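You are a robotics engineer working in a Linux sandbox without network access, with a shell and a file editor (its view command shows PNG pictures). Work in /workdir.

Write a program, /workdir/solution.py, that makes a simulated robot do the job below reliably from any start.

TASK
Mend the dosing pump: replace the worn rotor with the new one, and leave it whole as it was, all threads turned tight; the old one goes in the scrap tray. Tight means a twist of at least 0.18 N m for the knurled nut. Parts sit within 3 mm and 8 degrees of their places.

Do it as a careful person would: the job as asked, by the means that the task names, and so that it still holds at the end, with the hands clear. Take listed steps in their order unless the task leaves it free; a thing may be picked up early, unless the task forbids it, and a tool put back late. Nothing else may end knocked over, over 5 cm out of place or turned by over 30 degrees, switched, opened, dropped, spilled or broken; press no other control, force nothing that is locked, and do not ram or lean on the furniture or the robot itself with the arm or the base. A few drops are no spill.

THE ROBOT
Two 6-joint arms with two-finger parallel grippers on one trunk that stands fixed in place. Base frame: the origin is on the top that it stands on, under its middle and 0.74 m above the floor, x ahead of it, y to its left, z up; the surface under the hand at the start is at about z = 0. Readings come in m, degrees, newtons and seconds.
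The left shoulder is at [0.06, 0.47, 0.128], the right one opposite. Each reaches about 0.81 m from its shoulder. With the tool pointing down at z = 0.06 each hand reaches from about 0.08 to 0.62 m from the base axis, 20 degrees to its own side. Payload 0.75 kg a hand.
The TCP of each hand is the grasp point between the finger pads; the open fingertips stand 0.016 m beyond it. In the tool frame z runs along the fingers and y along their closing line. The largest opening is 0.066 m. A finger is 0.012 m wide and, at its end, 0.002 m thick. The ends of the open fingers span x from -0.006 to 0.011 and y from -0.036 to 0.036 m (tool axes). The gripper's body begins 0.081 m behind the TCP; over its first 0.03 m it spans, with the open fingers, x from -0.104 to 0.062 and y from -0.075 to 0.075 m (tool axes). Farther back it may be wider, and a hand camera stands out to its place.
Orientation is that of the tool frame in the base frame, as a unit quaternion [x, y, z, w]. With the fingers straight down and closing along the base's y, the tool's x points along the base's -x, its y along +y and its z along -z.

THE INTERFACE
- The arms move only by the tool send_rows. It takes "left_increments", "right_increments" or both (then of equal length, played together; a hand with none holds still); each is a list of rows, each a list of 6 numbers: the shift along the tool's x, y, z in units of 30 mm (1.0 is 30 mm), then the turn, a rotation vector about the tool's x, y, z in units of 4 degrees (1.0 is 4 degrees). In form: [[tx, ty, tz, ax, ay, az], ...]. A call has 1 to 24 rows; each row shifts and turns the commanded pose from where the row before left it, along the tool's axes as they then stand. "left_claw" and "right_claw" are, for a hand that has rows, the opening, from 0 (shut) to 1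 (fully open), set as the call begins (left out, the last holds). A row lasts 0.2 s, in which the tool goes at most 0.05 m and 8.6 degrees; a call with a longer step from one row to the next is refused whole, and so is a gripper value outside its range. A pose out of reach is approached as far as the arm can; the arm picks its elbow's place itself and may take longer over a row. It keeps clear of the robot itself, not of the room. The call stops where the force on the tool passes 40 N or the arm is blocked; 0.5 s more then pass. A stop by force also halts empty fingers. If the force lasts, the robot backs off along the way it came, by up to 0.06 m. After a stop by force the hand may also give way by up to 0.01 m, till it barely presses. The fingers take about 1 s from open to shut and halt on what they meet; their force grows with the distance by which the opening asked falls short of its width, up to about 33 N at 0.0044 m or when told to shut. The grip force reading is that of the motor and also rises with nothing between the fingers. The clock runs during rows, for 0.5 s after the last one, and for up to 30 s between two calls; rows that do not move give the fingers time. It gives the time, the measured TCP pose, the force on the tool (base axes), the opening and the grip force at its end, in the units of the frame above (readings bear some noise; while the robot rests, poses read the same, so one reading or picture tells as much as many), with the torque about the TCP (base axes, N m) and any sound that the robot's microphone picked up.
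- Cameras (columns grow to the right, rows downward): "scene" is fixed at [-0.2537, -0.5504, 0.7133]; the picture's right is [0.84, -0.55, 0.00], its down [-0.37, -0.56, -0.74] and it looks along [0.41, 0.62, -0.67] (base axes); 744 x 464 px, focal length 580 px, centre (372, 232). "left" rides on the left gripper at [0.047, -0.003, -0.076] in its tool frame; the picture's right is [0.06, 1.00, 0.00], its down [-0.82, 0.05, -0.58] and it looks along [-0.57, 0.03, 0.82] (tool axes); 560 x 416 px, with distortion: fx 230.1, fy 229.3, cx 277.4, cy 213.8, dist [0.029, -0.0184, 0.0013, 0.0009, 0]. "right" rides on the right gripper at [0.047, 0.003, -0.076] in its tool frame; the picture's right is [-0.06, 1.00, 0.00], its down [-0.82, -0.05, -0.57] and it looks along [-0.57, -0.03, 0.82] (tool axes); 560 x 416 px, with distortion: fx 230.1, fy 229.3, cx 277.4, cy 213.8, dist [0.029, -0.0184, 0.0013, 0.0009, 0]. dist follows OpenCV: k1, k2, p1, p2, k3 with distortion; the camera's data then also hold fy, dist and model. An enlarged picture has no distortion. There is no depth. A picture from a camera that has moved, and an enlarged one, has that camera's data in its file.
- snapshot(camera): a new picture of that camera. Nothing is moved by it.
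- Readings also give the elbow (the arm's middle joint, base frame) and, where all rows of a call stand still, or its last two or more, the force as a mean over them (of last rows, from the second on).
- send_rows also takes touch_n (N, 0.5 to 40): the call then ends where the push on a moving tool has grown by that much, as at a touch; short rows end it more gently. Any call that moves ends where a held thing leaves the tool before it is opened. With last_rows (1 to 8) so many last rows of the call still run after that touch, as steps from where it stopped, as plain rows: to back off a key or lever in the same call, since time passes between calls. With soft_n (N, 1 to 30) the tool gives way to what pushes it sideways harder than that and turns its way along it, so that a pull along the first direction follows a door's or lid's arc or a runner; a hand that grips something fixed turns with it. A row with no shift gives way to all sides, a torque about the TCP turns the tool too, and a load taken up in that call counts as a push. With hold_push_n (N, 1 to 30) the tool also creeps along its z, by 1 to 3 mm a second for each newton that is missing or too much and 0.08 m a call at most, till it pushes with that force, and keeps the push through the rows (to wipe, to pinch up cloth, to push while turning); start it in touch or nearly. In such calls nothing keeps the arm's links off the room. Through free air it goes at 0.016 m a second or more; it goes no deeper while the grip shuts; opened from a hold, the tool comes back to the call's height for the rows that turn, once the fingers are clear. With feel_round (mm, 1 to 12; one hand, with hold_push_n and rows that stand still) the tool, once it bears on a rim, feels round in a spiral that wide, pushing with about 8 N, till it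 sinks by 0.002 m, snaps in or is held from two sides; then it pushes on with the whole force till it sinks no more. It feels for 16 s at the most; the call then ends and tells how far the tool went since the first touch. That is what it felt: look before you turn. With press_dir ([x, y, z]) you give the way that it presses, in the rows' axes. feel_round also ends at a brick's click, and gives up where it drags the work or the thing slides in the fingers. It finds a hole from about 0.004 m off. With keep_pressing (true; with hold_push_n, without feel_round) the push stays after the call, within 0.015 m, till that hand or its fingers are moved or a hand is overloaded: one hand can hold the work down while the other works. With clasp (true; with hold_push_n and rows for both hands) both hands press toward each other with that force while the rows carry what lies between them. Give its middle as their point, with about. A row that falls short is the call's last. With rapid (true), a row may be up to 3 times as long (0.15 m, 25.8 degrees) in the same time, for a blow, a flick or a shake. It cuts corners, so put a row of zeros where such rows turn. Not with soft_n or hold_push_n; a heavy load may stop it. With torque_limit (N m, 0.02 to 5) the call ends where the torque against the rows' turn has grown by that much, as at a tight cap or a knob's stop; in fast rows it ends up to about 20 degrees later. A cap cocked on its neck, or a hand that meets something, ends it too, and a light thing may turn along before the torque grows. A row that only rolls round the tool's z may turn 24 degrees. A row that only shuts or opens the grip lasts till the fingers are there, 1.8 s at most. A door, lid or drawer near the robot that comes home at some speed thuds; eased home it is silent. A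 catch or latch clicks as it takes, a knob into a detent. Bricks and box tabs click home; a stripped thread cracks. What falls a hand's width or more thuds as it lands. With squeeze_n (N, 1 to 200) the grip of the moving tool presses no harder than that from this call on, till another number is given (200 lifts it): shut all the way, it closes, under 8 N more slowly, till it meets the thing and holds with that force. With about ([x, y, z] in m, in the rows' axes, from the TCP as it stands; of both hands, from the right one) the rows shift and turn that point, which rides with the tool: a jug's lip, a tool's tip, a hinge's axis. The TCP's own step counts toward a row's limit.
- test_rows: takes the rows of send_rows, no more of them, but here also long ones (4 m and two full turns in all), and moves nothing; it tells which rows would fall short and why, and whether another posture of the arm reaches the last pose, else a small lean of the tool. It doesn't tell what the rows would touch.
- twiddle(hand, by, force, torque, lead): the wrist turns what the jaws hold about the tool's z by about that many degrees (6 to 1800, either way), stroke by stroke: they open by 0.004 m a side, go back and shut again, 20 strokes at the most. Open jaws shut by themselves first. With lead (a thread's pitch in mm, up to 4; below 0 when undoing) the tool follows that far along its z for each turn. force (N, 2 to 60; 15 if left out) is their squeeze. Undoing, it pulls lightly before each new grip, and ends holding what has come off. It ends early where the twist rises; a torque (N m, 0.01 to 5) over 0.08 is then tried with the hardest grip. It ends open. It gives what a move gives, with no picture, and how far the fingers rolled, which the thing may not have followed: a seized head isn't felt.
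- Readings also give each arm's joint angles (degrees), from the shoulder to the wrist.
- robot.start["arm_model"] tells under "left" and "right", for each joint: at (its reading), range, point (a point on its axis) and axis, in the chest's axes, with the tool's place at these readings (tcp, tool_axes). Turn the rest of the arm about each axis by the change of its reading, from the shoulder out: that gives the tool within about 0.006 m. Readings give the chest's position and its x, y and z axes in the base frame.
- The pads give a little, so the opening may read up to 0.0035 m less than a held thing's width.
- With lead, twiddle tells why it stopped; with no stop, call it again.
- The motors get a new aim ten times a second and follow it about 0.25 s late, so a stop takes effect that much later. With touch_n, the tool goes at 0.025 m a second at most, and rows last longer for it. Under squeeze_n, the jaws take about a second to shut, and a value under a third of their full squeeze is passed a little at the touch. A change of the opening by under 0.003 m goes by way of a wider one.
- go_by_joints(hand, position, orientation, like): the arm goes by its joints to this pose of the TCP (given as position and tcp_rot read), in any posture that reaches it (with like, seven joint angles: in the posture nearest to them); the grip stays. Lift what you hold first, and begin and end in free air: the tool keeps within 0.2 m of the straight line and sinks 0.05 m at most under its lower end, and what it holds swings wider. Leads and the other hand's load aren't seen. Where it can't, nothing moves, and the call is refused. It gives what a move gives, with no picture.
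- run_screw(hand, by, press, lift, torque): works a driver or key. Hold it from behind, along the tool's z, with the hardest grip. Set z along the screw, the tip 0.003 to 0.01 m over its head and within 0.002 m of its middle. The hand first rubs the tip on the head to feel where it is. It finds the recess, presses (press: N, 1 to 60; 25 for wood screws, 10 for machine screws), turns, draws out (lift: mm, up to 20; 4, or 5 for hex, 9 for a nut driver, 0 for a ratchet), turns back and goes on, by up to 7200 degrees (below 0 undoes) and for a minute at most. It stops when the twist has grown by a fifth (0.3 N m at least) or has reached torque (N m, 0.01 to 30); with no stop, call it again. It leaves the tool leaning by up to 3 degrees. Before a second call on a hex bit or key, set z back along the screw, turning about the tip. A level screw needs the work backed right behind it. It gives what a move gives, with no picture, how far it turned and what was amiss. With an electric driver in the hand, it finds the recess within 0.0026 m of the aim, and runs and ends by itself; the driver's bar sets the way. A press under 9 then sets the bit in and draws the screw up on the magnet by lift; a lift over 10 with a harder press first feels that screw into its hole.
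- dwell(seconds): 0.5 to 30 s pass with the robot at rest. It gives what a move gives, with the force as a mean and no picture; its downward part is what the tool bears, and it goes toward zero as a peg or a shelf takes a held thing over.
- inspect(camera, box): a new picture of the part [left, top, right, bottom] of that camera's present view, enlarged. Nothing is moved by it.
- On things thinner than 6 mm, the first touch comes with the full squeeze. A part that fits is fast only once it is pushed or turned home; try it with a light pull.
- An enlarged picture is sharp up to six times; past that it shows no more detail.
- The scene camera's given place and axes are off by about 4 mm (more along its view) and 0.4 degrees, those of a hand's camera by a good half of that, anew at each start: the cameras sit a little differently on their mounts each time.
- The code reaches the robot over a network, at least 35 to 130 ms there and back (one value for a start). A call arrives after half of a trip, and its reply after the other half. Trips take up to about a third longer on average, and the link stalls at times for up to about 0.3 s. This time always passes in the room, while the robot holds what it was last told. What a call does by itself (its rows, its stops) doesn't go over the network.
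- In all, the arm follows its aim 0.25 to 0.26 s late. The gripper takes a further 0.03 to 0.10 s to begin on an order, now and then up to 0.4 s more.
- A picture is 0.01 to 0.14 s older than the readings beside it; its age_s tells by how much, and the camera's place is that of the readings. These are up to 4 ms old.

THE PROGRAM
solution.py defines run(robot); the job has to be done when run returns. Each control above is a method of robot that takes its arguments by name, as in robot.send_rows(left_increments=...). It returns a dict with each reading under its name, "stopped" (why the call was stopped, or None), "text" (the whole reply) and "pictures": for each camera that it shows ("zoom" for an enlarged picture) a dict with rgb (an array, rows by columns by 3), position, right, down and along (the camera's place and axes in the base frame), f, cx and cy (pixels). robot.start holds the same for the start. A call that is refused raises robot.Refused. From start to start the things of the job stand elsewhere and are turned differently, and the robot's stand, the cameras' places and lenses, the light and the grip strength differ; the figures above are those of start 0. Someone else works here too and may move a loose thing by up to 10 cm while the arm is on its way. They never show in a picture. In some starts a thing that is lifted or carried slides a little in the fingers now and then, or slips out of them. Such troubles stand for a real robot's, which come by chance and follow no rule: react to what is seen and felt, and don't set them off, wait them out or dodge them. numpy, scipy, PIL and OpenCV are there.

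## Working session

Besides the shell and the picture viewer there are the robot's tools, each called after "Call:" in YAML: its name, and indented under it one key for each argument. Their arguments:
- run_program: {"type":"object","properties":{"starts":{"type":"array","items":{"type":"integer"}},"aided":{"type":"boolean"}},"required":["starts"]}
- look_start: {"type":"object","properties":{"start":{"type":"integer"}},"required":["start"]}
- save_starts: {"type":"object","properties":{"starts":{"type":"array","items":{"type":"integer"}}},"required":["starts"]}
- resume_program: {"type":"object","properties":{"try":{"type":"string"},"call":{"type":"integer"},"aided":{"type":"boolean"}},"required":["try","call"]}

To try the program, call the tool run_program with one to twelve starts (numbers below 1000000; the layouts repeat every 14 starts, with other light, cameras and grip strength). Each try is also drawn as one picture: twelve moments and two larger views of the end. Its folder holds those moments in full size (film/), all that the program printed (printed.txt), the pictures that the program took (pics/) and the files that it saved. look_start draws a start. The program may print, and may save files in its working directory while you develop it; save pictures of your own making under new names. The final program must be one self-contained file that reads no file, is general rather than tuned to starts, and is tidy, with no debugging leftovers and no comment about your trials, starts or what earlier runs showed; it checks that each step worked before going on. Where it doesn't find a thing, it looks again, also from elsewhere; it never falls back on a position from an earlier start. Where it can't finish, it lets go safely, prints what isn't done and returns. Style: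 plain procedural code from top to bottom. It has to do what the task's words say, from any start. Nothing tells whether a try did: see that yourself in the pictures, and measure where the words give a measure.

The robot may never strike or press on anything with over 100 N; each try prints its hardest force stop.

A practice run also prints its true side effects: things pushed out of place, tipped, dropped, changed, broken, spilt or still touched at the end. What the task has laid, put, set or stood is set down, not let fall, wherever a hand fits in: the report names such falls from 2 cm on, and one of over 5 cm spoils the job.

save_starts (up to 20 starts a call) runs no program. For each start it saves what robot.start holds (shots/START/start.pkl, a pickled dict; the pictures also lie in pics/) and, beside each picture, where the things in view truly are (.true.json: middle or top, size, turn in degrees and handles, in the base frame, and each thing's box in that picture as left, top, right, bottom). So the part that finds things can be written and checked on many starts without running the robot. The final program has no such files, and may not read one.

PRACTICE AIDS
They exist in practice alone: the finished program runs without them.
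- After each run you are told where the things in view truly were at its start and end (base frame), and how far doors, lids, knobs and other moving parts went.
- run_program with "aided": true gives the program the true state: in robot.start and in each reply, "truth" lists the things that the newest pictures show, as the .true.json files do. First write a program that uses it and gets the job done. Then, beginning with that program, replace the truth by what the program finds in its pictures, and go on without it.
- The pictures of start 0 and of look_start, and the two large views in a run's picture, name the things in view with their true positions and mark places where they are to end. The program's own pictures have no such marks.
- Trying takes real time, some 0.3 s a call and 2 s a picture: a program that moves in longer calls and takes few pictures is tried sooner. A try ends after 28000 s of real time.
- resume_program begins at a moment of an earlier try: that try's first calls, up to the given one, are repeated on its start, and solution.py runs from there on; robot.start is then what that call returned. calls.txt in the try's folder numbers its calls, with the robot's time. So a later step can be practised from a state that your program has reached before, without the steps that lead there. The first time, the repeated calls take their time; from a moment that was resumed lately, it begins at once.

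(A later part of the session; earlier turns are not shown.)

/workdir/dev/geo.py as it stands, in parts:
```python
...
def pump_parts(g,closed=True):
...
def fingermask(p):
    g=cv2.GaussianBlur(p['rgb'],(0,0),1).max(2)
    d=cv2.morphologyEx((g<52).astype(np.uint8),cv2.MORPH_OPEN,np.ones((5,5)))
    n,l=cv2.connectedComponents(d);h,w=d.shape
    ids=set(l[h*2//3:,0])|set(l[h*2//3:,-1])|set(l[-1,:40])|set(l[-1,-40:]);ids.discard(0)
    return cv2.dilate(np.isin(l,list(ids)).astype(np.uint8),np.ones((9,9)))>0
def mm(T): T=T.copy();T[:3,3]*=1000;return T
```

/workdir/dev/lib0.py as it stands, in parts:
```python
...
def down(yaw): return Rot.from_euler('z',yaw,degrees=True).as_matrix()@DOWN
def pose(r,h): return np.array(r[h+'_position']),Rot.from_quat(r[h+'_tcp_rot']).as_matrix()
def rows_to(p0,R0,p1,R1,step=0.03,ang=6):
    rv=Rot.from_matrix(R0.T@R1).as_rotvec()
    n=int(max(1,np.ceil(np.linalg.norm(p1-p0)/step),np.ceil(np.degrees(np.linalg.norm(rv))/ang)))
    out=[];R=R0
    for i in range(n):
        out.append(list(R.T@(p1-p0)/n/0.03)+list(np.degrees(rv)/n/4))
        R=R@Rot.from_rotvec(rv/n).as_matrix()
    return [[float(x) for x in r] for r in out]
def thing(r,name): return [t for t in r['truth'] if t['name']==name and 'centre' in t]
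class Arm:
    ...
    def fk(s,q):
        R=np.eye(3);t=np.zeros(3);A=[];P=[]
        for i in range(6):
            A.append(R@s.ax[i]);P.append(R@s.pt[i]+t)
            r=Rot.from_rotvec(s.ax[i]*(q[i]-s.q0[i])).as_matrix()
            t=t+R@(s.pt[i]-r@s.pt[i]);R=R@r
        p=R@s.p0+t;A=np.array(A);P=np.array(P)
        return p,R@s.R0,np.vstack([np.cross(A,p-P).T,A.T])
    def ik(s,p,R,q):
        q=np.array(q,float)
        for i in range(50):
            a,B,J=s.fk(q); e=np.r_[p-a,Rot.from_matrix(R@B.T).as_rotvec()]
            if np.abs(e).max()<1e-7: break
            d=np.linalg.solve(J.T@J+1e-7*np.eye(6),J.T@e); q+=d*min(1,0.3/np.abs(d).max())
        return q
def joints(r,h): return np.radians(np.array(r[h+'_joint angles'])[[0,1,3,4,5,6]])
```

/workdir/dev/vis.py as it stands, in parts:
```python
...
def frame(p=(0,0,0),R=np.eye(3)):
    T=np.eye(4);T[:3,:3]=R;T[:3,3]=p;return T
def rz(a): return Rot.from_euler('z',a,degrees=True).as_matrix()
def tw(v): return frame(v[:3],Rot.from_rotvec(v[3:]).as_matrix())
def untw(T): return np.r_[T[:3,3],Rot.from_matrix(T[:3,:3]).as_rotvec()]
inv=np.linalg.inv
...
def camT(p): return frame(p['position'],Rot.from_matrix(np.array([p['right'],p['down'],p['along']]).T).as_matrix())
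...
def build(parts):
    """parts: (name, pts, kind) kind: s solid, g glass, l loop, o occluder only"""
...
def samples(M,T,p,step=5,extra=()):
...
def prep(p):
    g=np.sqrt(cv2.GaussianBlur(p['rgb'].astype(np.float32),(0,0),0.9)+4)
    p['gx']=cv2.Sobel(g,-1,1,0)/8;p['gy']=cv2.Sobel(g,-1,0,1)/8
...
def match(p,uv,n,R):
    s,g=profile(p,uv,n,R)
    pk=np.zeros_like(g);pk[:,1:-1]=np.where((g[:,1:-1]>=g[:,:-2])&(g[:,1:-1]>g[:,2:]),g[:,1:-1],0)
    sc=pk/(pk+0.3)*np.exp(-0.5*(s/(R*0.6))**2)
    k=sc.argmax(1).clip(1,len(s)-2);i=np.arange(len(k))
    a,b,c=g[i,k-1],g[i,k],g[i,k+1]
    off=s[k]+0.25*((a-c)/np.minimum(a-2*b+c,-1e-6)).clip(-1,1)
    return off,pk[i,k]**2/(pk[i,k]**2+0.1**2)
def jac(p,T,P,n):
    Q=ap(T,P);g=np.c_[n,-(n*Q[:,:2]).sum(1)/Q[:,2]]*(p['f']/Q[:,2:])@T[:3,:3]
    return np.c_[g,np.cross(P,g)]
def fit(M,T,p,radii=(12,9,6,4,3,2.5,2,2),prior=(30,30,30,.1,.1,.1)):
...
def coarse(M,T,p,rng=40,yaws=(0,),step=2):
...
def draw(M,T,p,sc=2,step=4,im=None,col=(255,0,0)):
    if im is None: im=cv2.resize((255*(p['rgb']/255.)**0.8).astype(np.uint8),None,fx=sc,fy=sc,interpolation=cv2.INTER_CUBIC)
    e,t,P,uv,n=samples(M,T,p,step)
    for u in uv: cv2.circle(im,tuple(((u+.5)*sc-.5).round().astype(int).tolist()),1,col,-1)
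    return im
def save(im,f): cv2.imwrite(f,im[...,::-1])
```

View /workdir/pics/a.png

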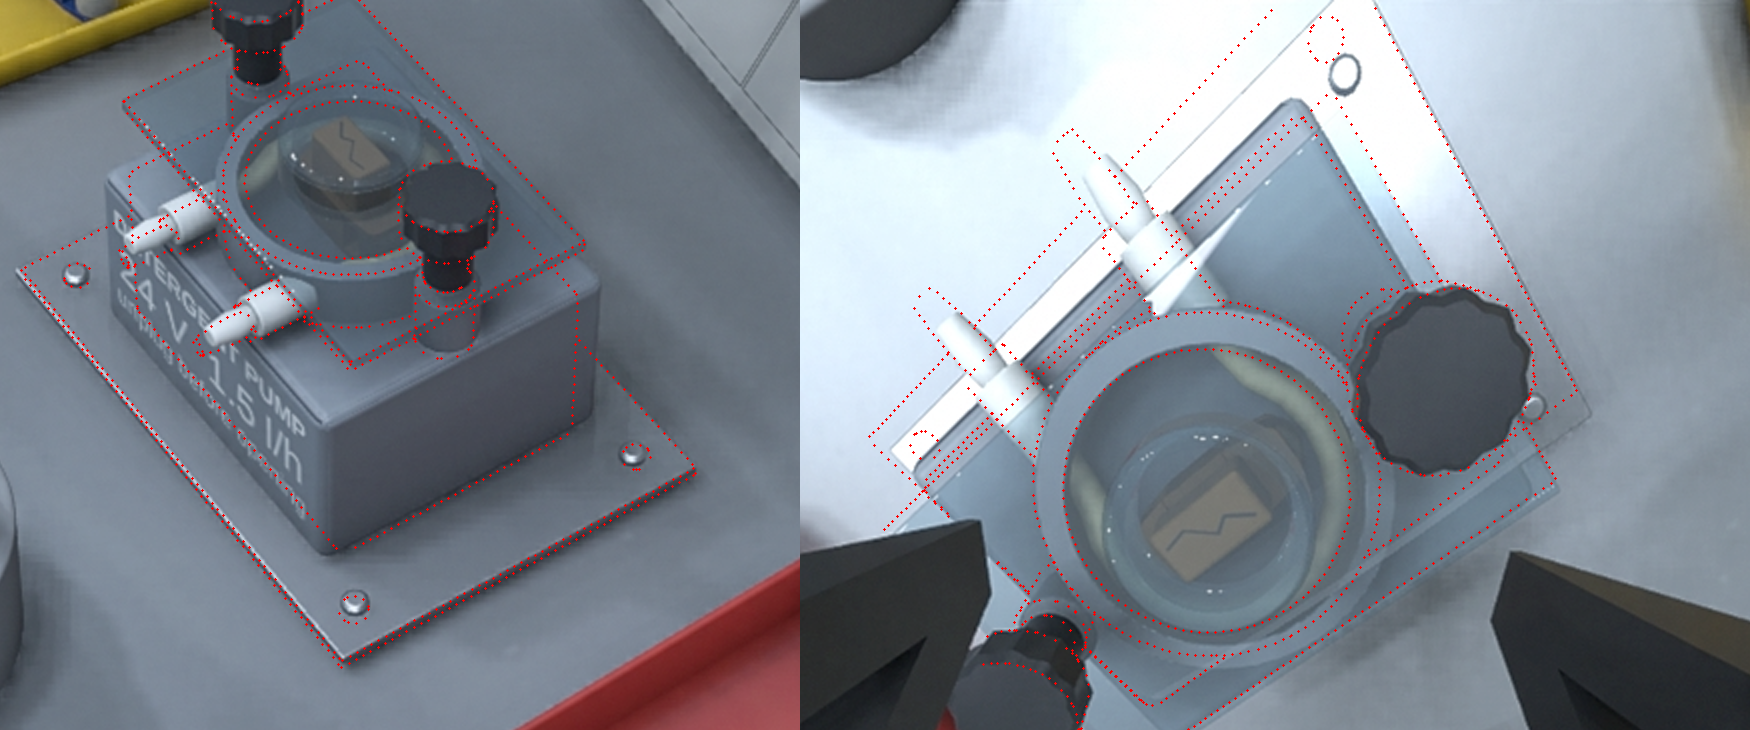

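```bash
cd /workdir/dev && cat >> geo.py <<'EOF'
def wide(M,T,p,rng=40):
    out=[]
    for a in(-4,0,4):
        for b in(-4,0,4):
            T1=T@frame([0,0,70])@tw(np.r_[0,0,0,np.radians([a,b,0])])@frame([0,0,-70])
            s,T1=coarse(M,T1,p,rng,yaws=range(-6,7,3));out.append((s,T1))
    out.sort(key=lambda o:-o[0])
    return max((fit(M,T1,p) for s,T1 in out[:4]),key=lambda o:o[1])
def bundle(partsf,G,keys,views,radii=(5,4,3,2.5,2,2),sig=3):
    """views: list of [pic,T,args]"""
    G=dict(G)
    for R in radii:
        nv=len(views);nk=len(keys);H=np.zeros((nk+6*nv,)*2);rows=[];cache={}
        for vi,(p,T,args) in enumerate(views):
            if args not in cache:
                M=build(partsf(G,*args));dV=[(np.vstack([x[1] for x in partsf({**G,k:G[k]+0.01},*args)])-M['V'])/0.01 for k in keys];cache[args]=M,np.array(dV)
            M,dV=cache[args]
            e,t,P,uv,n=samples(M,T,p,3);off,w=match(p,uv,n,R);J=jac(p,T,P,n)
            dP=dV[:,M['E'][e,0]]*(1-t)[:,None]+dV[:,M['E'][e,1]]*t[:,None]
            Jg=np.einsum('kij,ij->ik',dP,J[:,:3]);rows.append((np.c_[Jg,J],off,w,np.r_[np.arange(nk),nk+6*vi+np.arange(6)],M['name'][e]))
        x=np.zeros(len(H))
        for it in range(6):
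            H=np.diag(np.r_[np.full(nk,1/sig**2),np.tile([1e-3]*3+[10]*3,nv)]);b=np.zeros(len(H))
            for J,off,w,ix,_ in rows:
                r=off-J@x[ix];ww=w/(1+(r/(R*0.25))**2)**2/4
                H[np.ix_(ix,ix)]+=J.T@(J*ww[:,None]);b[ix]+=J.T@(ww*off)
            x=np.linalg.solve(H,b)
        for i,k in enumerate(keys): G[k]+=x[i]
        for vi,v in enumerate(views): v[1]=v[1]@tw(x[nk+6*vi:nk+6*vi+6])
    sd=np.sqrt(np.diag(inv(H)))
    print({k:round(float(G[k]),2) for k in keys});print('sd',{k:round(float(s),2) for k,s in zip(keys,sd) if s>0.15})
    nm=np.concatenate([r[4] for r in rows]);good=np.concatenate([r[2]*(np.abs(r[1]-r[0]@x[r[3]])<0.8) for r in rows])
    print({str(k):round(float(good[nm==k].mean()),2) for k in np.unique(nm)})
    return G
EOF
cat > t2.py <<'EOF'
from geo import *
import time
log,pics,st=pickle.load(open('../runs/004_start4/data.pkl','rb'))
G.update(hy=45,hx=55,hz=63,ny1=46,ny3=60,ny2=53,pr=7,br=3.5,nx=18)
M=build(pump_parts(G));W=frame([165,-5,0],rz(-91))
views=[]
for i in range(0,22):
    p=pics[i]['pic'];prep(p)
    if i!=5:p['mask']=fingermask(p)
    T=inv(mm(camT(p)))@W
    T,q=wide(M,T,p)
    views.append([p,T,()])
for k in range(2):
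    G=bundle(pump_parts,G,list(G),views)
    M=build(pump_parts(G))
    for v in views:
        T,q=fit(M,v[1],v[0]);v[1]=T
for i,(p,T,_) in enumerate(views):
    T,q=fit(M,T,p,(2,2))
    C=mm(camT(p));Ct=W@inv(T);print(i,round(q,2),Ct[:3,3]-C[:3,3],np.degrees(untw(Ct@inv(C))[3:]),pics[i]['read']['left_joint angles'])
pickle.dump((G,[v[1] for v in views]),open('ba1.pkl','wb'))
a=draw(M,views[5][1],views[5][0])[100:830,300:1100];b=draw(M,views[10][1],views[10][0])[:730,150:1100]
save(np.hstack([a,b]),'../pics/a.png')
EOF
time python3 t2.py
```

```text
{'pz': 0.02, 'bx': 73.72, 'by': 47.73, 'br': 3.18, 'bh': 3.17, 'hx': 56.09, 'hy': 45.56, 'hz': 61.63, 'hr': 4.13, 'ro': 36.76, 'ri': 31.03, 'rz': 79.86, 'pr': 8.8, 'nx': 19.49, 'nz': 71.13, 'n1': 6.18, 'ny1': 45.82, 'n2': 3.49, 'ny2': 53.72, 'n3': 2.53, 'ny3': 59.42, 'sr': 6.63, 'kr': 12.25, 'kz0': 103.92, 'kz1': 115.11, 'cz': 83.94, 'dr': 21.0}
sd {'pz': 0.29, 'bx': 0.16, 'bh': 1.49, 'hz': 0.37, 'hr': 0.28, 'rz': 0.32, 'nz': 0.36, 'ny2': 0.67, 'n3': 0.17, 'ny3': 0.16, 'kz0': 0.39, 'kz1': 0.34, 'cz': 0.32, 'dr': 3.0}
{'body': 0.52, 'bolt': 0.52, 'cover': 0.58, 'head': 0.38, 'noz1': 0.42, 'noz2': 0.52, 'plate': 0.84, 'post': 0.48, 'ring': 0.53, 'ringi': 0.67, 'stem': 0.8}
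{'pz': 0.21, 'bx': 73.26, 'by': 47.16, 'br': 3.22, 'bh': 5.84, 'hx': 55.94, 'hy': 45.81, 'hz': 60.48, 'hr': 2.2, 'ro': 36.81, 'ri': 31.09, 'rz': 79.76, 'pr': 8.79, 'nx': 20.01, 'nz': 71.19, 'n1': 5.73, 'ny1': 45.9, 'n2': 4.03, 'ny2': 53.58, 'n3': 3.19, 'ny3': 59.05, 'sr': 6.57, 'kr': 12.44, 'kz0': 104.07, 'kz1': 114.08, 'cz': 83.78, 'dr': 21.0}
sd {'pz': 0.27, 'bh': 0.63, 'hz': 0.27, 'hr': 0.27, 'rz': 0.16, 'nz': 0.2, 'ny2': 0.77, 'kz0': 0.25, 'kz1': 0.17, 'dr': 3.0}
{'body': 0.55, 'bolt': 0.54, 'cover': 0.6, 'head': 0.45, 'noz1': 0.68, 'noz2': 0.7, 'plate': 0.86, 'post': 0.54, 'ring': 0.7, 'ringi': 0.88, 'stem': 0.96}
0 0.76 [12.911  7.399  0.37 ] [0.873 5.329 1.611] [77.5, 29.6, 0.0, 55.6, 1.2, 100.2, 78.6]
1 0.76 [12.875  7.432  0.344] [0.873 5.331 1.613] [77.5, 29.7, 0.0, 55.6, 1.2, 100.2, 78.6]
2 0.72 [12.631  7.376 -0.438] [0.604 5.426 1.197] [75.8, 26.5, 0.0, 52.4, -2.3, 96.7, 74.7]
3 0.72 [12.765  7.215 -0.271] [0.623 5.426 1.204] [75.8, 26.2, 0.0, 52.4, -2.3, 96.4, 74.6]
4 0.77 [13.013  7.598  0.513] [0.843 5.341 1.607] [77.6, 29.8, 0.0, 55.6, 1.2, 100.1, 78.5]
5 0.72 [-1.575  7.992 -3.317] [-1.011  0.332 -0.594] [76.6, 28.5, 0.0, 55.0, -0.1, 98.3, 76.5]
6 0.77 [13.136  7.568  0.15 ] [0.764 5.401 1.475] [77.4, 27.8, 0.0, 55.3, -0.2, 97.8, 77.3]
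7 0.78 [12.557  6.833  0.016] [0.757 5.398 2.246] [77.4, 27.2, 0.0, 65.5, -0.2, 88.1, 77.4]
8 0.7 [12.247  7.063  0.433] [1.162 5.3   2.351] [82.3, 25.8, 0.0, 68.1, -0.3, 87.0, 82.1]
9 0.74 [10.596  6.01  -0.316] [1.012 5.26  1.415] [78.0, 26.6, 0.0, 55.5, -0.5, 98.0, 32.8]
10 0.72 [ 9.895  5.46  -0.549] [0.947 5.335 2.154] [77.9, 26.5, 0.0, 65.5, -0.5, 88.1, 32.8]
11 0.63 [9.09  5.159 0.22 ] [1.272 5.283 2.603] [80.3, 20.3, 0.0, 76.6, -0.5, 84.2, 35.2]
12 0.7 [ 7.607  6.843 -2.945] [0.972 5.077 1.425] [77.7, 26.5, 0.0, 55.8, -0.4, 97.8, -12.3]
13 0.65 [ 5.618  6.483 -2.926] [0.964 4.815 2.159] [77.7, 26.4, 0.0, 65.4, -0.4, 88.2, -12.4]
14 0.67 [ 4.826  6.681 -2.76 ] [0.834 4.842 2.681] [76.6, 19.0, 0.0, 78.9, -0.4, 83.1, -13.4]
15 0.7 [13.673 10.589 -1.83 ] [0.609 5.439 1.33 ] [77.5, 26.6, 0.0, 55.4, -0.4, 98.0, 122.3]
16 0.73 [13.445  9.923 -1.552] [0.478 5.389 2.228] [77.5, 26.5, 0.0, 65.4, -0.4, 88.1, 122.4]
17 0.76 [14.705 10.459 -1.588] [0.806 5.571 1.88 ] [81.6, 31.4, 0.0, 57.3, -0.4, 91.3, 126.3]
18 0.67 [ 3.697 13.498 -4.468] [0.282 2.81  1.451] [78.0, 27.8, 0.0, 56.0, -0.4, 97.3, 167.5]
19 0.63 [ 9.354 13.015 -4.205] [0.253 4.257 2.048] [77.9, 27.6, 0.0, 65.2, -0.4, 88.2, 167.7]
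20 0.68 [11.776 12.564 -4.498] [0.554 5.015 1.588] [78.5, 36.4, 0.0, 48.5, -0.4, 95.0, 168.4]
21 0.65 [11.823 12.92  -4.547] [0.507 5.054 1.521] [78.5, 36.5, 0.0, 48.4, -0.4, 95.1, 168.4]
real	2m26.315s
user	2m16.104s
sys	0m17.470s
```

View /workdir/pics/a.png

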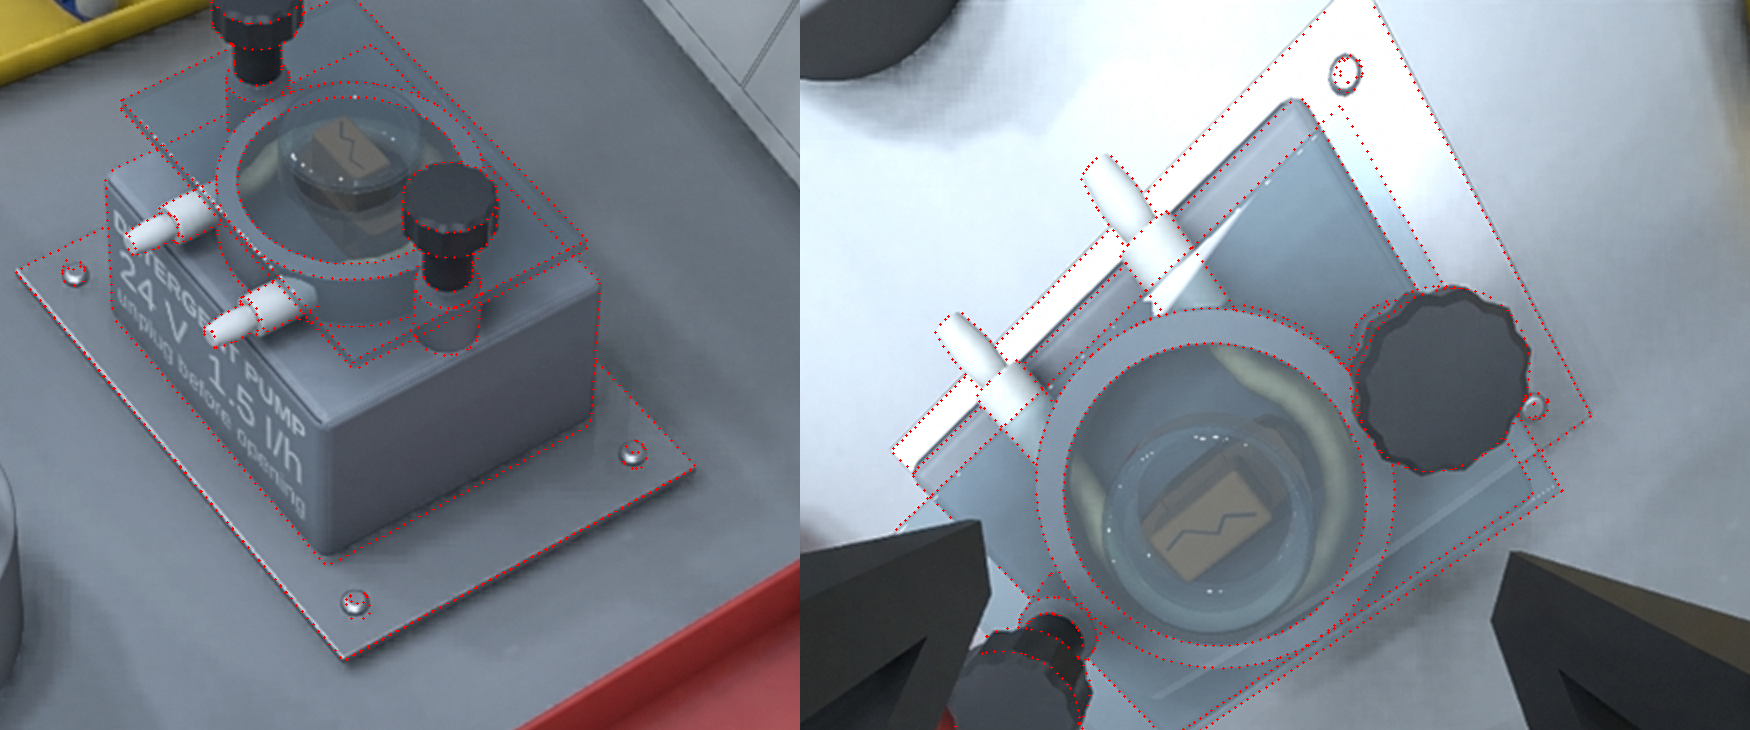

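```bash
cd /workdir/dev && cat >> geo.py <<'EOF'
F=dict(w0=6,t0=2,xa=16,xb=16,ya=2,yc=16,xc=16)
def finger_parts(g,o):
    parts=[]
    for s in(-1,1):
        P=np.array([[-g['w0'],0,16],[g['w0'],0,16],[-g['w0'],g['t0'],16],[g['w0'],g['t0'],16],[-g['xa'],g['ya'],-20],[g['xb'],g['ya'],-20],[g['xc'],g['yc'],-20],[-g['xa'],g['yc'],-20]],float)
        P[:,1]=s*(P[:,1]+o/2);parts.append(('finger',P,'s'))
    return parts
def toolT(r,h): return frame(np.array(r[h+'_position'])*1000,Rot.from_quat(r[h+'_tcp_rot']).as_matrix())
EOF
cat > t3.py <<'EOF'
from geo import *
log,pics,st=pickle.load(open('../runs/004_start4/data.pkl','rb'))
pts={21:[(97,128),(103,170),(408,147),(397,187)],22:[(828-669,131),(831-669,173),(1018-669,143),(1010-669,184)],23:[(1545-1338,135),(1546-1338,176),(1641-1338,141),(1635-1338,182)]}
ims=[]
for i in (21,22,23):
    p=pics[i]['pic'];r=pics[i]['read'];X=inv(toolT(r,'left'))@mm(camT(p));print(r['left_opening'],X[:3,3])
    for u in pts[i]:
        u=np.array(u)/0.9;d=X[:3,:3]@np.r_[(u-[p['cx'],p['cy']])/p['f'],1]
        print('   ',X[:3,3]+d*(16-X[2,3])/d[2])
    im=draw(build(finger_parts(F,r['left_opening']*1000)),inv(X),p,sc=1,step=5)
    ims.append(im)
save(np.hstack(ims),'../pics/a.png')
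EOF
python3 t3.py
```

```text
0.0657 [ 46.892  -2.838 -76.048]
    [  9.394 -32.929  16.   ]
    [ -0.603 -32.898  16.   ]
    [ 9.107 35.161 16.   ]
    [-0.911 35.272 16.   ]
0.0402 [ 46.993  -2.837 -75.948]
    [  9.62  -19.648  16.   ]
    [ -0.449 -19.505  16.   ]
    [ 9.353 21.889 16.   ]
    [-0.805 21.974 16.   ]
0.0199 [ 46.8    -2.945 -75.978]
    [ 9.279 -9.332 16.   ]
    [-0.627 -9.022 16.   ]
    [ 9.151 11.68  16.   ]
    [-0.949 11.62  16.   ]
```

View /workdir/pics/a.png

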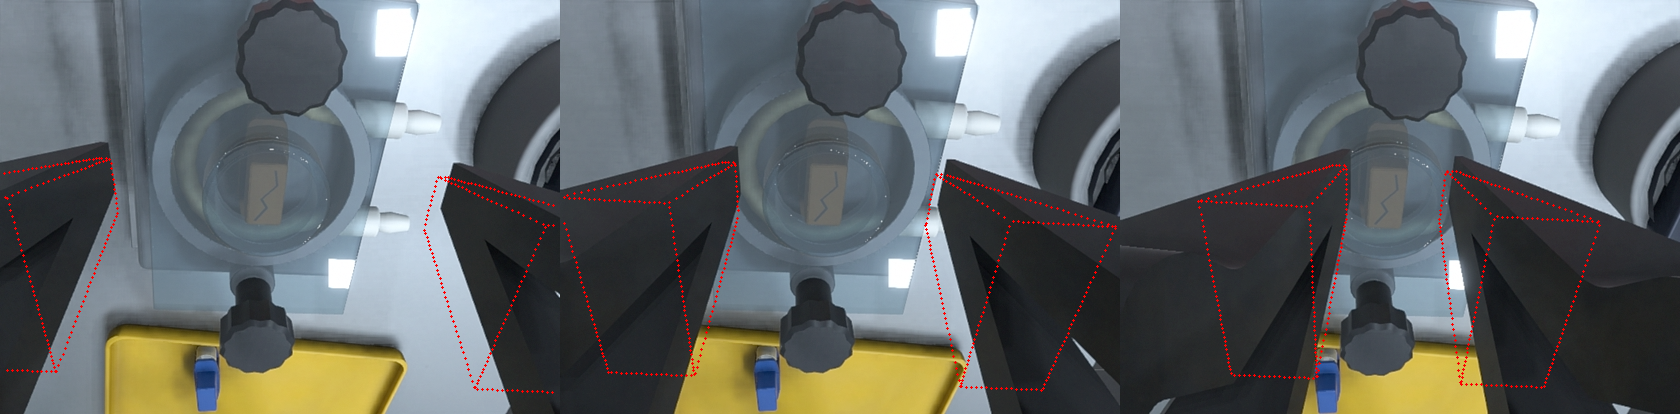

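```bash
cd /workdir/dev && python3 - <<'EOF'
s=open('geo.py').read()
s=s.replace("def bundle(partsf,G,keys,views,radii=(5,4,3,2.5,2,2),sig=3):","def bundle(partsf,G,keys,views,radii=(5,4,3,2.5,2,2),sig=3,pri=None):")
s=s.replace("    G=dict(G)\n    for R in radii:","    G=dict(G);T0=[v[1] for v in views]\n    for R in radii:")
s=s.replace("            for J,off,w,ix,_ in rows:\n","""            if pri is not None:
                H=np.diag(np.r_[np.full(nk,1/sig**2),np.tile(1/np.array(pri)**2.,nv)]);b[nk:]=-np.concatenate([untw(inv(a)@v[1])/np.array(pri)**2 for a,v in zip(T0,views)])
            for J,off,w,ix,_ in rows:
""")
s=s[:s.index("F=dict(w0")]+'''
F=dict(x0=-2,x1=8,t0=2,xa=-10,xb=18,ya=3,yc=16,xc=18,y0=0.,zt=16.)
def finger_parts(g,o):
    parts=[]
    for s in(-1,1):
        P=np.array([[g['x0'],g['y0'],g['zt']],[g['x1'],g['y0'],g['zt']],[g['x0'],g['t0'],g['zt']],[g['x1'],g['t0'],g['zt']],[g['xa'],g['ya'],-20],[g['xb'],g['ya'],-20],[g['xc'],g['yc'],-20],[g['xa'],g['yc'],-20]],float)
        P[:,1]=s*(P[:,1]+o/2)
        parts+=[('f',P,'o'),('tip',P[[0,1]],'l'),('in',P[[0,4]],'l'),('out',P[[3,6]],'l'),('end',P[[1,3]],'l')]
    return parts
def toolT(r,h): return frame(np.array(r[h+'_position'])*1000,Rot.from_quat(r[h+'_tcp_rot']).as_matrix())
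def undist(p,z=2):
    K=np.array([[p['f'],0,p['cx']-.5],[0,p['fy'],p['cy']-.5],[0,0,1]]);K2=np.array([[p['f']*z,0,280-.5],[0,p['f']*z,250-.5],[0,0,1]])
    m1,m2=cv2.initUndistortRectifyMap(K,np.array(p['dist']),None,K2,(560,416),cv2.CV_32FC1)
    return {**p,'rgb':cv2.remap(p['rgb'],m1,m2,cv2.INTER_CUBIC),'f':p['f']*z,'cx':280,'cy':250}
'''
open('geo.py','w').write(s)
EOF
cat > t4.py <<'EOF'
from geo import *
import vis
vis.hidden=lambda pl,e,P: np.zeros(len(P),bool)
log,pics,st=pickle.load(open('../runs/004_start4/data.pkl','rb'))
views=[];X0=[]
for s in range(14):
    d=pickle.load(open(f'../shots/{s}/start.pkl','rb'))
    for h in('left','right'):
        p=undist(d['pictures'][h]);prep(p);X=inv(toolT(d,h))@mm(camT(p));views.append([p,inv(X),(d[h+'_opening']*1000,)]);X0.append(X)
for i in(21,22,23):
    p=pics[i]['pic'];prep(p);r=pics[i]['read'];X=inv(toolT(r,'left'))@mm(camT(p));views.append([p,inv(X),(r['left_opening']*1000,)]);X0.append(X)
for v in views:
    s,T=coarse(build(finger_parts(F,*v[2])),v[1],v[0],6,step=0.5);v.append(T)
T0=[v[1] for v in views];views=[[v[0],v[3],v[2]] for v in views]
for k in range(3):
    F=bundle(finger_parts,F,['x0','x1','t0','xa','ya','xc','y0'],views,radii=(12,8,5,4,3,2,2),pri=[30,30,30,.002,.002,.002])
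D=np.array([untw(inv(v[1])@inv(X)) for v,X in zip(views,X0)]);D[:,3:]*=57.3
print(np.hstack([D[0:28:2,:3],D[1:28:2,:3]]));print(D[28:]);print(D[:28].mean(0),D[:28].std(0),D[0:28:2].mean(0));print(np.array([X[:3,3] for X in X0[:8]]))
save(np.hstack([draw(build(finger_parts(F,*v[2])),v[1],v[0],sc=1,step=6) for v in (views[0],views[3],views[-1])]),'../pics/a.png')
EOF
python3 t4.py
```

```text
{'x0': -0.23, 'x1': 9.5, 't0': 1.24, 'xa': -12.68, 'ya': 2.97, 'xc': 17.02, 'y0': -0.3}
sd {'x0': 1.45, 'x1': 1.45, 't0': 0.35, 'xa': 1.46, 'ya': 0.25, 'xc': 1.45, 'y0': 0.31}
{'end': 0.73, 'in': 0.96, 'out': 0.96, 'tip': 0.9}
{'x0': -0.48, 'x1': 9.32, 't0': 1.39, 'xa': -12.83, 'ya': 3.1, 'xc': 16.88, 'y0': -0.13}
sd {'x0': 1.45, 'x1': 1.45, 't0': 0.35, 'xa': 1.46, 'ya': 0.25, 'xc': 1.45, 'y0': 0.31}
{'end': 0.76, 'in': 0.96, 'out': 0.96, 'tip': 0.9}
{'x0': -0.63, 'x1': 9.2, 't0': 1.48, 'xa': -12.99, 'ya': 3.19, 'xc': 16.79, 'y0': -0.04}
sd {'x0': 1.45, 'x1': 1.45, 't0': 0.35, 'xa': 1.46, 'ya': 0.26, 'xc': 1.45, 'y0': 0.31}
{'end': 0.73, 'in': 0.97, 'out': 0.97, 'tip': 0.9}
[[-2.283  0.107  2.846 -1.977 -0.82  -0.032]
 [ 3.563 -1.049 -1.584  0.71  -2.043 -1.524]
 [-1.327 -2.607  2.042 -2.361  2.597  1.028]
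 [ 0.23   2.442  4.542  2.493 -0.589 -2.408]
 [-1.413 -1.259  3.422 -0.255 -0.108  2.91 ]
 [-0.988  0.324  5.003 -0.495  3.655 -0.2  ]
 [ 3.683 -1.298 -3.169  1.562 -0.488  1.176]
 [ 2.776 -1.555 -3.935  1.258 -0.505  2.374]
 [-1.289  2.537  2.707  1.864 -1.859  1.199]
 [-0.301 -0.563  1.006  2.053  3.045 -2.504]
 [ 4.132  3.259 -3.57  -0.553 -0.788 -2.289]
 [ 0.91  -0.025  1.378 -0.192  1.924  2.61 ]
 [ 0.931  1.057 -0.404 -0.3   -0.996 -0.247]
 [-0.266  1.074 -0.795 -1.417  0.504  1.508]]
[[-1.368 -1.11   3.22  -0.098 -0.019 -0.13 ]
 [-1.117 -1.083  2.324 -0.021  0.097 -0.146]
 [-1.326 -0.906  2.898  0.125  0.069 -0.117]]
[ 0.384  0.213  0.468 -0.018 -0.006  0.005] [1.804 1.713 2.406 0.092 0.056 0.157] [ 0.597  0.175  0.678 -0.018  0.001 -0.074]
[[ 46.895  -2.822 -75.873]
 [ 47.49    2.884 -75.261]
 [ 46.966  -3.2   -75.85 ]
 [ 47.421   3.31  -75.251]
 [ 47.196  -2.874 -75.964]
 [ 47.085   2.267 -75.456]
 [ 46.997  -3.27  -76.27 ]
 [ 46.99    3.725 -75.685]]Traceback (most recent call last):
  File "/workdir/dev/t4.py", line 19, in <module>
    save(np.hstack([draw(build(finger_parts(F,*v[2])),v[1],v[0],sc=1,step=6) for v in (views[0],views[3],views[-1])]),'../pics/a.png')
         ~~~~~~~~~^^^^^^^^^^^^^^^^^^^^^^^^^^^^^^^^^^^^^^^^^^^^^^^^^^^^^^^^^^^^^^^^^^^^^^^^^^^^^^^^^^^^^^^^^^^^^^^^^^^
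    return _nx.concatenate(arrs, 1, dtype=dtype, casting=casting)
           ~~~~~~~~~~~~~~~^^^^^^^^^^^^^^^^^^^^^^^^^^^^^^^^^^^^^^^
ValueError: all the input array dimensions except for the concatenation axis must match exactly, but along dimension 0, the array at index 0 has size 416 and the array at index 2 has size 414
```

View /workdir/pics/a.png

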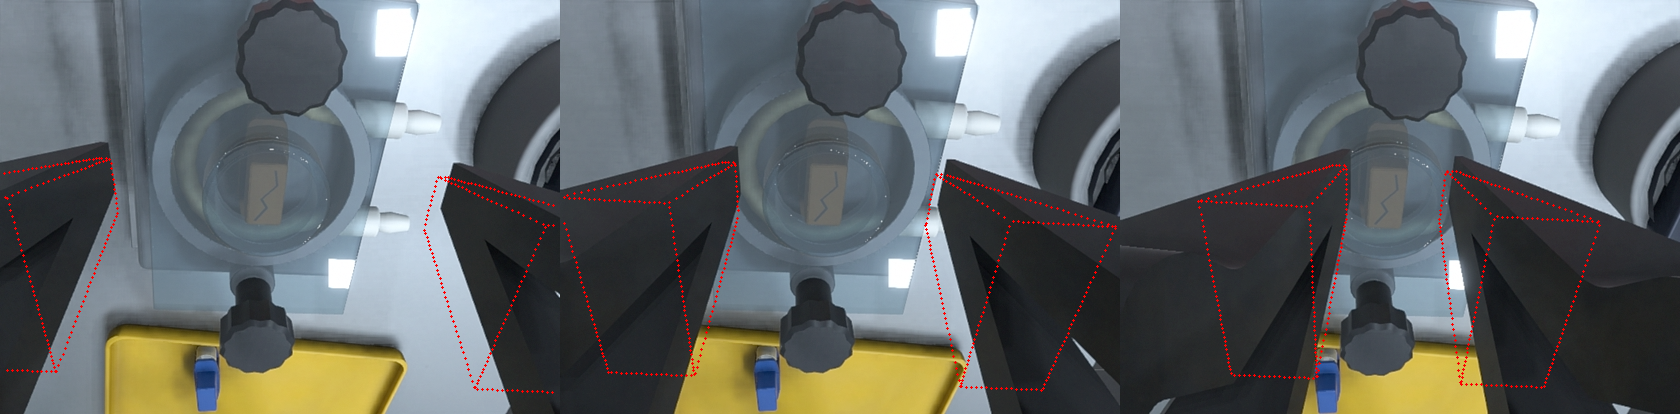

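```bash
cd /workdir/dev && python3 - <<'EOF'
import pickle,numpy as np
np.set_printoptions(precision=2,suppress=True,linewidth=170)
log,pics,st=pickle.load(open('../runs/004_start4/data.pkl','rb'))
prev=None
for tag,h,qc,q,raw,f,m in log[1:]:
    d=np.degrees(qc-prev) if prev is not None else qc*0
    print(tag.ljust(6),np.sign(d.round(2)).astype(int),np.degrees(raw-qc),np.degrees(q-raw));prev=qc
EOF
```

```text
       [0 0 0 0 0 0] [ 0.23 -0.1   0.08 -0.25  0.31  0.06] [-0.06  0.22 -0.41  0.04  0.21 -0.08]
       [ 0 -1  1  0 -1 -1] [ 0.23  1.44 -0.49 -0.34  0.24  0.07] [-0.05  0.11 -0.12  0.05  0.04  0.06]
k0.25  [1 1 1 1 1 1] [-0.02  0.62  0.21 -0.54 -0.56  0.17] [-0.01  0.05 -0.07  0.07  0.02  0.01]
k0.5   [1 1 1 1 1 1] [ 0.13 -0.01 -0.19 -0.74  0.04  0.07] [-0.07  0.11 -0.08  0.09  0.01 -0.01]
k0.75  [1 1 1 1 1 1] [ 0.08 -0.43 -0.29 -0.64  0.04 -0.03] [-0.01  0.05 -0.03 -0.01 -0.03  0.03]
k1     [1 1 1 1 1 1] [ 0.13 -0.56 -0.39 -0.84 -0.16  0.27] [-0.03 -0.01  0.07  0.05 -0.05  0.02]
k1     [0 0 0 0 0 0] [ 0.13 -0.46 -0.39 -0.84 -0.16  0.27] [-0.   -0.04  0.03  0.03  0.04 -0.08]
k0.75  [-1 -1 -1 -1 -1 -1] [ 0.38  0.17  0.11 -0.44  0.34  0.27] [ 0.01 -0.11  0.12  0.02 -0.11 -0.04]
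k0.5   [-1 -1 -1 -1 -1 -1] [ 0.23  0.69  0.31 -0.24  0.24  0.37] [ 0.01  0.05 -0.07  0.    0.04 -0.08]
k0.25  [-1 -1 -1 -1 -1 -1] [ 0.48  1.32 -0.19 -0.34  0.34  0.47] [-0.    0.    0.06 -0.03 -0.08  0.11]
k0     [-1 -1 -1 -1 -1 -1] [ 0.43  0.94  0.31 -0.34  0.04  0.47] [ 0.04  0.01 -0.04 -0.08  0.05  0.05]
k-0.25 [-1 -1 -1 -1 -1 -1] [ 0.48  1.57 -0.19 -0.44  0.54  0.57] [ 0.06  0.02 -0.02 -0.06 -0.06 -0.05]
k-0.5  [-1 -1 -1 -1 -1 -1] [ 0.33  1.59 -0.09 -0.34  0.54  0.47] [ 0.04  0.02  0.09 -0.03 -0.07 -0.03]
k-0.75 [-1 -1 -1 -1 -1 -1] [ 0.48  1.22  0.41 -0.54  0.14  0.17] [-0.04 -0.05  0.13 -0.01 -0.1  -0.09]
k-1    [-1 -1 -1 -1 -1 -1] [ 0.43  1.34  0.41 -0.34  0.34  0.37] [-0.    0.05 -0.17  0.04  0.13 -0.11]
k-1    [0 0 0 0 0 0] [ 0.43  1.04  0.41 -0.34  0.04  0.27] [ 0.04 -0.08  0.13 -0.01 -0.16  0.04]
k-0.75 [1 1 1 1 1 1] [ 0.18  0.42  0.31 -0.64 -0.26  0.17] [ 0.    0.02 -0.05  0.08 -0.   -0.02]
k-0.5  [1 1 1 1 1 1] [-0.07 -0.21  0.11 -0.54 -0.36 -0.03] [-0.01  0.04 -0.12 -0.01  0.08 -0.02]
k-0.25 [1 1 1 1 1 1] [ 0.08 -0.73  0.21 -0.54 -0.46 -0.03] [-0.05  0.05 -0.04  0.03 -0.02  0.04]
k0     [1 1 1 1 1 1] [-0.07 -0.46 -0.29 -0.54  0.04 -0.13] [-0.05  0.12 -0.16  0.09  0.16 -0.06]
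k0.25  [1 1 1 1 1 1] [ 0.08 -0.48 -0.29 -0.64 -0.16 -0.13] [ 0.02 -0.02  0.07 -0.01 -0.08  0.07]
k0.5   [1 1 1 1 1 1] [-0.07 -0.41 -0.29 -0.64  0.04  0.07] [ 0.03  0.06 -0.06 -0.02  0.06  0.  ]
k0.75  [1 1 1 1 1 1] [-0.12 -0.73  0.11 -0.54 -0.36 -0.03] [ 0.01  0.   -0.02 -0.04 -0.03 -0.03]
k1     [1 1 1 1 1 1] [ 0.23 -0.36 -0.39 -0.84 -0.26  0.17] [-0.09 -0.14  0.21  0.05 -0.16 -0.08]
k0     [-1 -1 -1 -1 -1 -1] [ 0.23  0.84  1.01 -0.14 -0.06  0.17] [-0.01  0.02 -0.04 -0.03 -0.04  0.02]
       [ 1 -1  1  0 -1  1] [-0.12  0.75  0.3  -0.24 -0.16 -0.17] [ 0.05  0.04 -0.04  0.04  0.   -0.03]
       [ 0 -1  1  0 -1 -1] [-0.12  0.79 -0.11 -0.24  0.11 -0.07] [ 0.04 -0.05 -0.05 -0.04  0.06 -0.  ]
       [ 1 -1  1  0 -1  1] [ 0.11  0.99 -0.09 -0.34 -0.01 -0.04] [ 0.    0.03 -0.04 -0.02  0.1  -0.06]
       [-1  1 -1 -1  1 -1] [ 0.48 -0.47  0.54 -0.53 -0.01  0.32] [-0.04 -0.01  0.06 -0.05 -0.09  0.01]
       [ 0 -1  1  0 -1  0] [ 0.38  0.08 -0.08 -0.52  0.07  0.33] [-0.    0.06 -0.03  0.05 -0.01  0.03]
       [ 1 -1  1  0 -1  1] [ 0.06  1.05 -0.26 -0.53  0.28  0.01] [-0.04  0.02 -0.1   0.01  0.04 -0.11]
       [-1  1 -1 -1  1 -1] [ 0.17 -0.57  0.85 -0.39 -0.22  0.22] [-0.    0.04 -0.21 -0.03  0.1  -0.03]
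       [ 0 -1  1  0 -1  0] [ 0.17 -0.03 -0.18 -0.39  0.16  0.12] [ 0.04  0.   -0.01 -0.08 -0.05  0.1 ]
       [-1 -1  1  0 -1 -1] [ 0.17  0.91  0.28 -0.39 -0.23  0.22] [-0.04  0.1  -0.2   0.06  0.15 -0.05]
       [ 1  1 -1  1  1  1] [-0.02 -0.42  0.36 -0.44  0.09 -0.17] [-0.03 -0.08  0.16  0.08 -0.17 -0.  ]
       [ 0 -1  1  0 -1 -1] [-0.02  0.11 -0.25 -0.44  0.16 -0.07] [ 0.    0.06  0.02 -0.02 -0.03 -0.01]
       [ 1  1 -1  0  1  1] [ 0.28 -0.53  0.86 -0.43 -0.3   0.03] [ 0.03  0.11 -0.15 -0.01  0.12  0.04]
       [-1 -1 -1 -1  1  1] [ 0.47  0.79  0.94 -0.41 -0.59  0.02] [-0.06  0.14 -0.15 -0.03  0.1   0.01]
       [ 0 -1  1  0 -1  0] [ 0.37  1.23 -0.47 -0.41  0.29  0.22] [ 0.02  0.02 -0.01  0.01  0.02  0.02]
       [ 1  1 -1  0  1  1] [ 0.03 -0.21  0.14 -0.41  0.01 -0.02] [ 0.02  0.03  0.03 -0.01 -0.01  0.04]
```

```bash
cd /workdir && cat > dev/e3.py <<'EOF'
def run(robot):
    r=robot.start
    pump=thing(r,'dosing pump')[0]; c=np.array(pump['centre'])
    cmd={h:pose(r,h) for h in ('left','right')}
    arm={h:Arm(r,h) for h in cmd}
    last=[r];h='left';A=arm[h]
    def path(h,poses,still=0,**k):
        rows=[]
        for p,R in poses:
            rows+=rows_to(*cmd[h],p,R);cmd[h]=(p,R)
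        rows+=[[0.]*6]*still
        while rows:
            r=robot.send_rows(**{h+'_increments':rows[:24]},**k); rows=rows[24:]
        last[0]=r;return r
    def err(p,R):
        q,Q=pose(last[0],h);return np.r_[(q-p)*1000,Rot.from_matrix(Q@R.T).as_rotvec(degrees=True)].round(2)
    path('right',[(np.array([0.25,-0.3,0.28]),down(0))])
    p0=np.array([c[0]+0.01,c[1],0.17]);R0=down(0)
    path(h,[(p0+[0,0,0.07],R0),(p0,R0)])
    for i in range(5):
        path(h,[],1);print('zero',err(p0,R0),last[0]['left_joint angles'],last[0]['left_wrist_force'])
    for i in range(3):
        last[0]=robot.dwell(seconds=2);print('dwell',err(p0,R0),last[0]['left_joint angles'],last[0]['left_wrist_force'])
    rng=np.random.default_rng(0)
    D=np.radians([0.25,0.95,0.4,0.15,0.3,0.25])
    def qnow(): return A.ik(*pose(last[0],h),joints(last[0],h))
    bias=np.radians([0.2,0.4,0.1,-0.5,0,0.2])
    print('dither')
    for t in range(5):
        p=p0+rng.uniform(-0.005,0.005,3);qs=A.ik(p,R0,qnow())
        for it in range(3):
            seq=[A.fk(qs-bias+D*a*(-1)**k)[:2] for k,a in enumerate(np.linspace(2.2,0.4,10)) for _ in range(2)]+[A.fk(qs-bias)[:2]]
            path(h,seq,1);e=qnow()-qs;bias=bias+e*0.8
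            print(t,it,err(p,R0),np.degrees(bias).round(2),last[0]['left_wrist_force'])
    print('onesided')
    bias=np.radians([0.,-0.5,-0.3,-0.65,-0.2,0.])
    for t in range(5):
        p=p0+rng.uniform(-0.005,0.005,3);qs=A.ik(p,R0,qnow())
        for it in range(3):
            seq=[A.fk(qs-bias-D*a)[:2] for a in (3,3,3,1.5,0.8,0.4,0.2,0.1,0)]
            path(h,seq,1);e=qnow()-qs;bias=bias+e*0.8
            print(t,it,err(p,R0),np.degrees(bias).round(2),last[0]['left_wrist_force'])
    print('integrate')
    for t in range(5):
        p=p0+rng.uniform(-0.005,0.005,3)
        for it in range(6):
            q,Q=pose(last[0],h)
            path(h,[(cmd[h][0]+(p-q),R0@Q.T@cmd[h][1])],1)
            print(t,it,err(p,R0),last[0]['left_wrist_force'])
EOF
cat dev/lib0.py dev/e3.py > solution.py
```

```text
(no output)
```

Call:
run_program:
  starts: [4]
  aided: true

```text
start 4: the program ran to its end; ended at 181 s after 85 calls; force stops 0; side effects: none; picture: runs/005_start4/film.png
truly, at the start (base frame, m): dosing pump middle [0.165, -0.005, 0.05], turned -91.0 degrees; new rotor middle [0.183, 0.172, 0.02], turned 94.0 degrees; pump cover middle [0.165, -0.005, 0.094], turned -91.0 degrees; knurled nut middle [0.166, 0.041, 0.104], turned -91.0 degrees; knurled nut middle [0.165, -0.051, 0.104], turned -91.0 degrees; worn rotor middle [0.165, -0.005, 0.082], turned -91.0 degrees; scrap tray top [0.154, -0.222, 0.004], turned -89.0 degrees; dosing pump leaflet middle [0.408, -0.062, 0.133], turned -96.0 degrees; scrap tray middle [0.154, -0.222, 0.015], turned -89.0 degrees; spares tray middle [0.156, 0.247, 0.007], turned -96.0 degrees
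truly, at the end (base frame, m): dosing pump middle [0.165, -0.005, 0.05], turned -91.0 degrees; new rotor middle [0.183, 0.172, 0.02], turned 94.0 degrees; pump cover middle [0.165, -0.005, 0.094], turned -91.0 degrees; knurled nut middle [0.166, 0.041, 0.104], turned -91.0 degrees; knurled nut middle [0.165, -0.051, 0.104], turned -91.0 degrees; worn rotor middle [0.165, -0.005, 0.082], turned -91.0 degrees; scrap tray top [0.154, -0.222, 0.004], turned -89.0 degrees; dosing pump leaflet middle [0.408, -0.062, 0.133], turned -96.0 degrees; scrap tray middle [0.154, -0.222, 0.015], turned -89.0 degrees; spares tray middle [0.156, 0.247, 0.007], turned -96.0 degrees
 [0.4, 1.2, 2.3]
2 2 [ 0.36 -0.01  1.13 -0.11  0.    0.23] [ 0.12 -0.57  0.08 -0.53 -0.2   0.3 ] [0.6, 2.4, 2.1]
3 0 [ 0.05  0.36 -0.57  0.11 -0.11  0.  ] [ 0.15 -0.58  0.18 -0.65 -0.22  0.33] [1.3, -3.1, 5.0]
3 1 [-1.05 -0.84  2.03 -0.23  0.11 -0.11] [ 0.21 -0.59 -0.11 -0.51 -0.08  0.3 ] [1.1, -1.0, 4.9]
3 2 [ 0.25  1.06 -1.07  0.34 -0.11  0.23] [ 0.23 -0.58  0.03 -0.67  0.01  0.5 ] [1.9, -3.8, 4.3]
4 0 [ 0.69 -0.26 -1.3  -0.23  0.11 -0.11] [ 0.12 -0.63  0.32 -0.53 -0.37  0.3 ] [-1.6, 6.2, -0.3]
4 1 [-0.51 -0.56  0.8  -0.11 -0.11  0.11] [ 0.2  -0.64  0.21 -0.6  -0.37  0.47] [-0.4, 4.7, 0.8]
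4 2 [-0.31 -0.16  0.2   0.23  0.23 -0.23] [ 0.18 -0.44 -0.14 -0.47  0.01  0.27] [0.5, -0.8, 2.8]
integrate
0 0 [ 0.52  0.01  1.65 -0.11  0.11 -0.23] [1.5, -2.2, 4.9]
0 1 [-0.58  0.11 -1.45  0.23 -0.11 -0.11] [0.5, -3.5, 3.9]
0 2 [-0.68  0.11 -1.85  0.23 -0.11  0.34] [-0.1, -0.1, 2.5]
0 3 [-1.68  0.01 -1.95  0.23  0.23 -0.23] [-0.8, 1.7, 1.4]
0 4 [-1.18  0.31 -1.95  0.34  0.    0.  ] [-3.0, 9.7, -3.9]
0 5 [ 1.42  0.71 -1.55  0.23  0.    0.  ] [-3.1, 11.9, -6.0]
1 0 [ 1.39 -1.75 -2.6  -0.11 -0.11  0.  ] [2.5, -11.9, 1.4]
1 1 [ 0.79 -0.45 -2.6   0.23  0.    0.  ] [3.3, -13.0, 0.2]
1 2 [ 0.39  1.55 -2.1   0.8   0.23  0.  ] [1.3, -5.8, -4.3]
1 3 [ 0.39 -0.75  2.   -0.46 -0.11  0.11] [1.7, -6.8, -1.9]
1 4 [ 0.39  0.05  2.   -0.46  0.    0.23] [1.7, -7.0, -1.5]
1 5 [-0.51 -0.05  1.8  -0.46  0.    0.11] [2.3, -8.9, 1.4]
2 0 [-0.36  0.31 -4.54  0.92  0.23 -0.11] [1.0, -4.4, -3.2]
2 1 [-0.76  0.21 -2.54  0.57  0.23 -0.23] [3.0, -11.7, -1.5]
2 2 [-0.46 -0.49  1.36 -0.23 -0.11 -0.23] [-0.1, 1.4, -5.5]
2 3 [-0.46 -0.69  1.66 -0.23 -0.11  0.23] [2.8, -10.2, -0.9]
2 4 [-0.26 -0.59  0.76 -0.23 -0.11  0.23] [4.5, -20.2, 4.4]
2 5 [-0.46 -0.39 -0.94 -0.23 -0.11 -0.34] [5.5, -21.3, 4.4]
3 0 [0.82 3.78 5.58 0.   0.   0.11] [0.4, 0.2, -0.6]
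3 1 [ 0.82  1.08  3.88 -0.34 -0.11  0.34] [-2.8, 15.2, -4.0]
3 2 [ 0.42 -1.12 -0.12 -0.23  0.   -0.11] [-3.5, 16.9, -5.7]
3 3 [ 0.32 -1.22 -0.12 -0.23  0.   -0.11] [-0.6, 1.8, 1.4]
3 4 [ 0.02 -0.52 -0.02  0.    0.    0.  ] [-0.3, 4.1, -1.6]
3 5 [ 0.02 -0.42 -0.12  0.    0.    0.  ] [1.4, -5.3, 2.5]
4 0 [-2.44  2.22 -0.42  0.11  0.11  0.  ] [-4.1, 16.2, -4.5]
4 1 [-0.44 -0.88  0.48  0.23  0.11 -0.11] [-3.5, 17.8, -4.6]
4 2 [ 0.46 -1.98 -0.12 -0.23  0.   -0.23] [1.2, -7.1, 5.9]
4 3 [ 0.66 -0.08 -4.92  0.34 -0.11  0.23] [3.3, -14.8, 4.4]
4 4 [ 0.26  1.62 -3.42  0.8   0.    0.23] [0.4, -3.6, -2.5]
4 5 [ 0.06  0.62 -3.42  0.46  0.   -0.11] [2.7, -12.8, -0.8]
```

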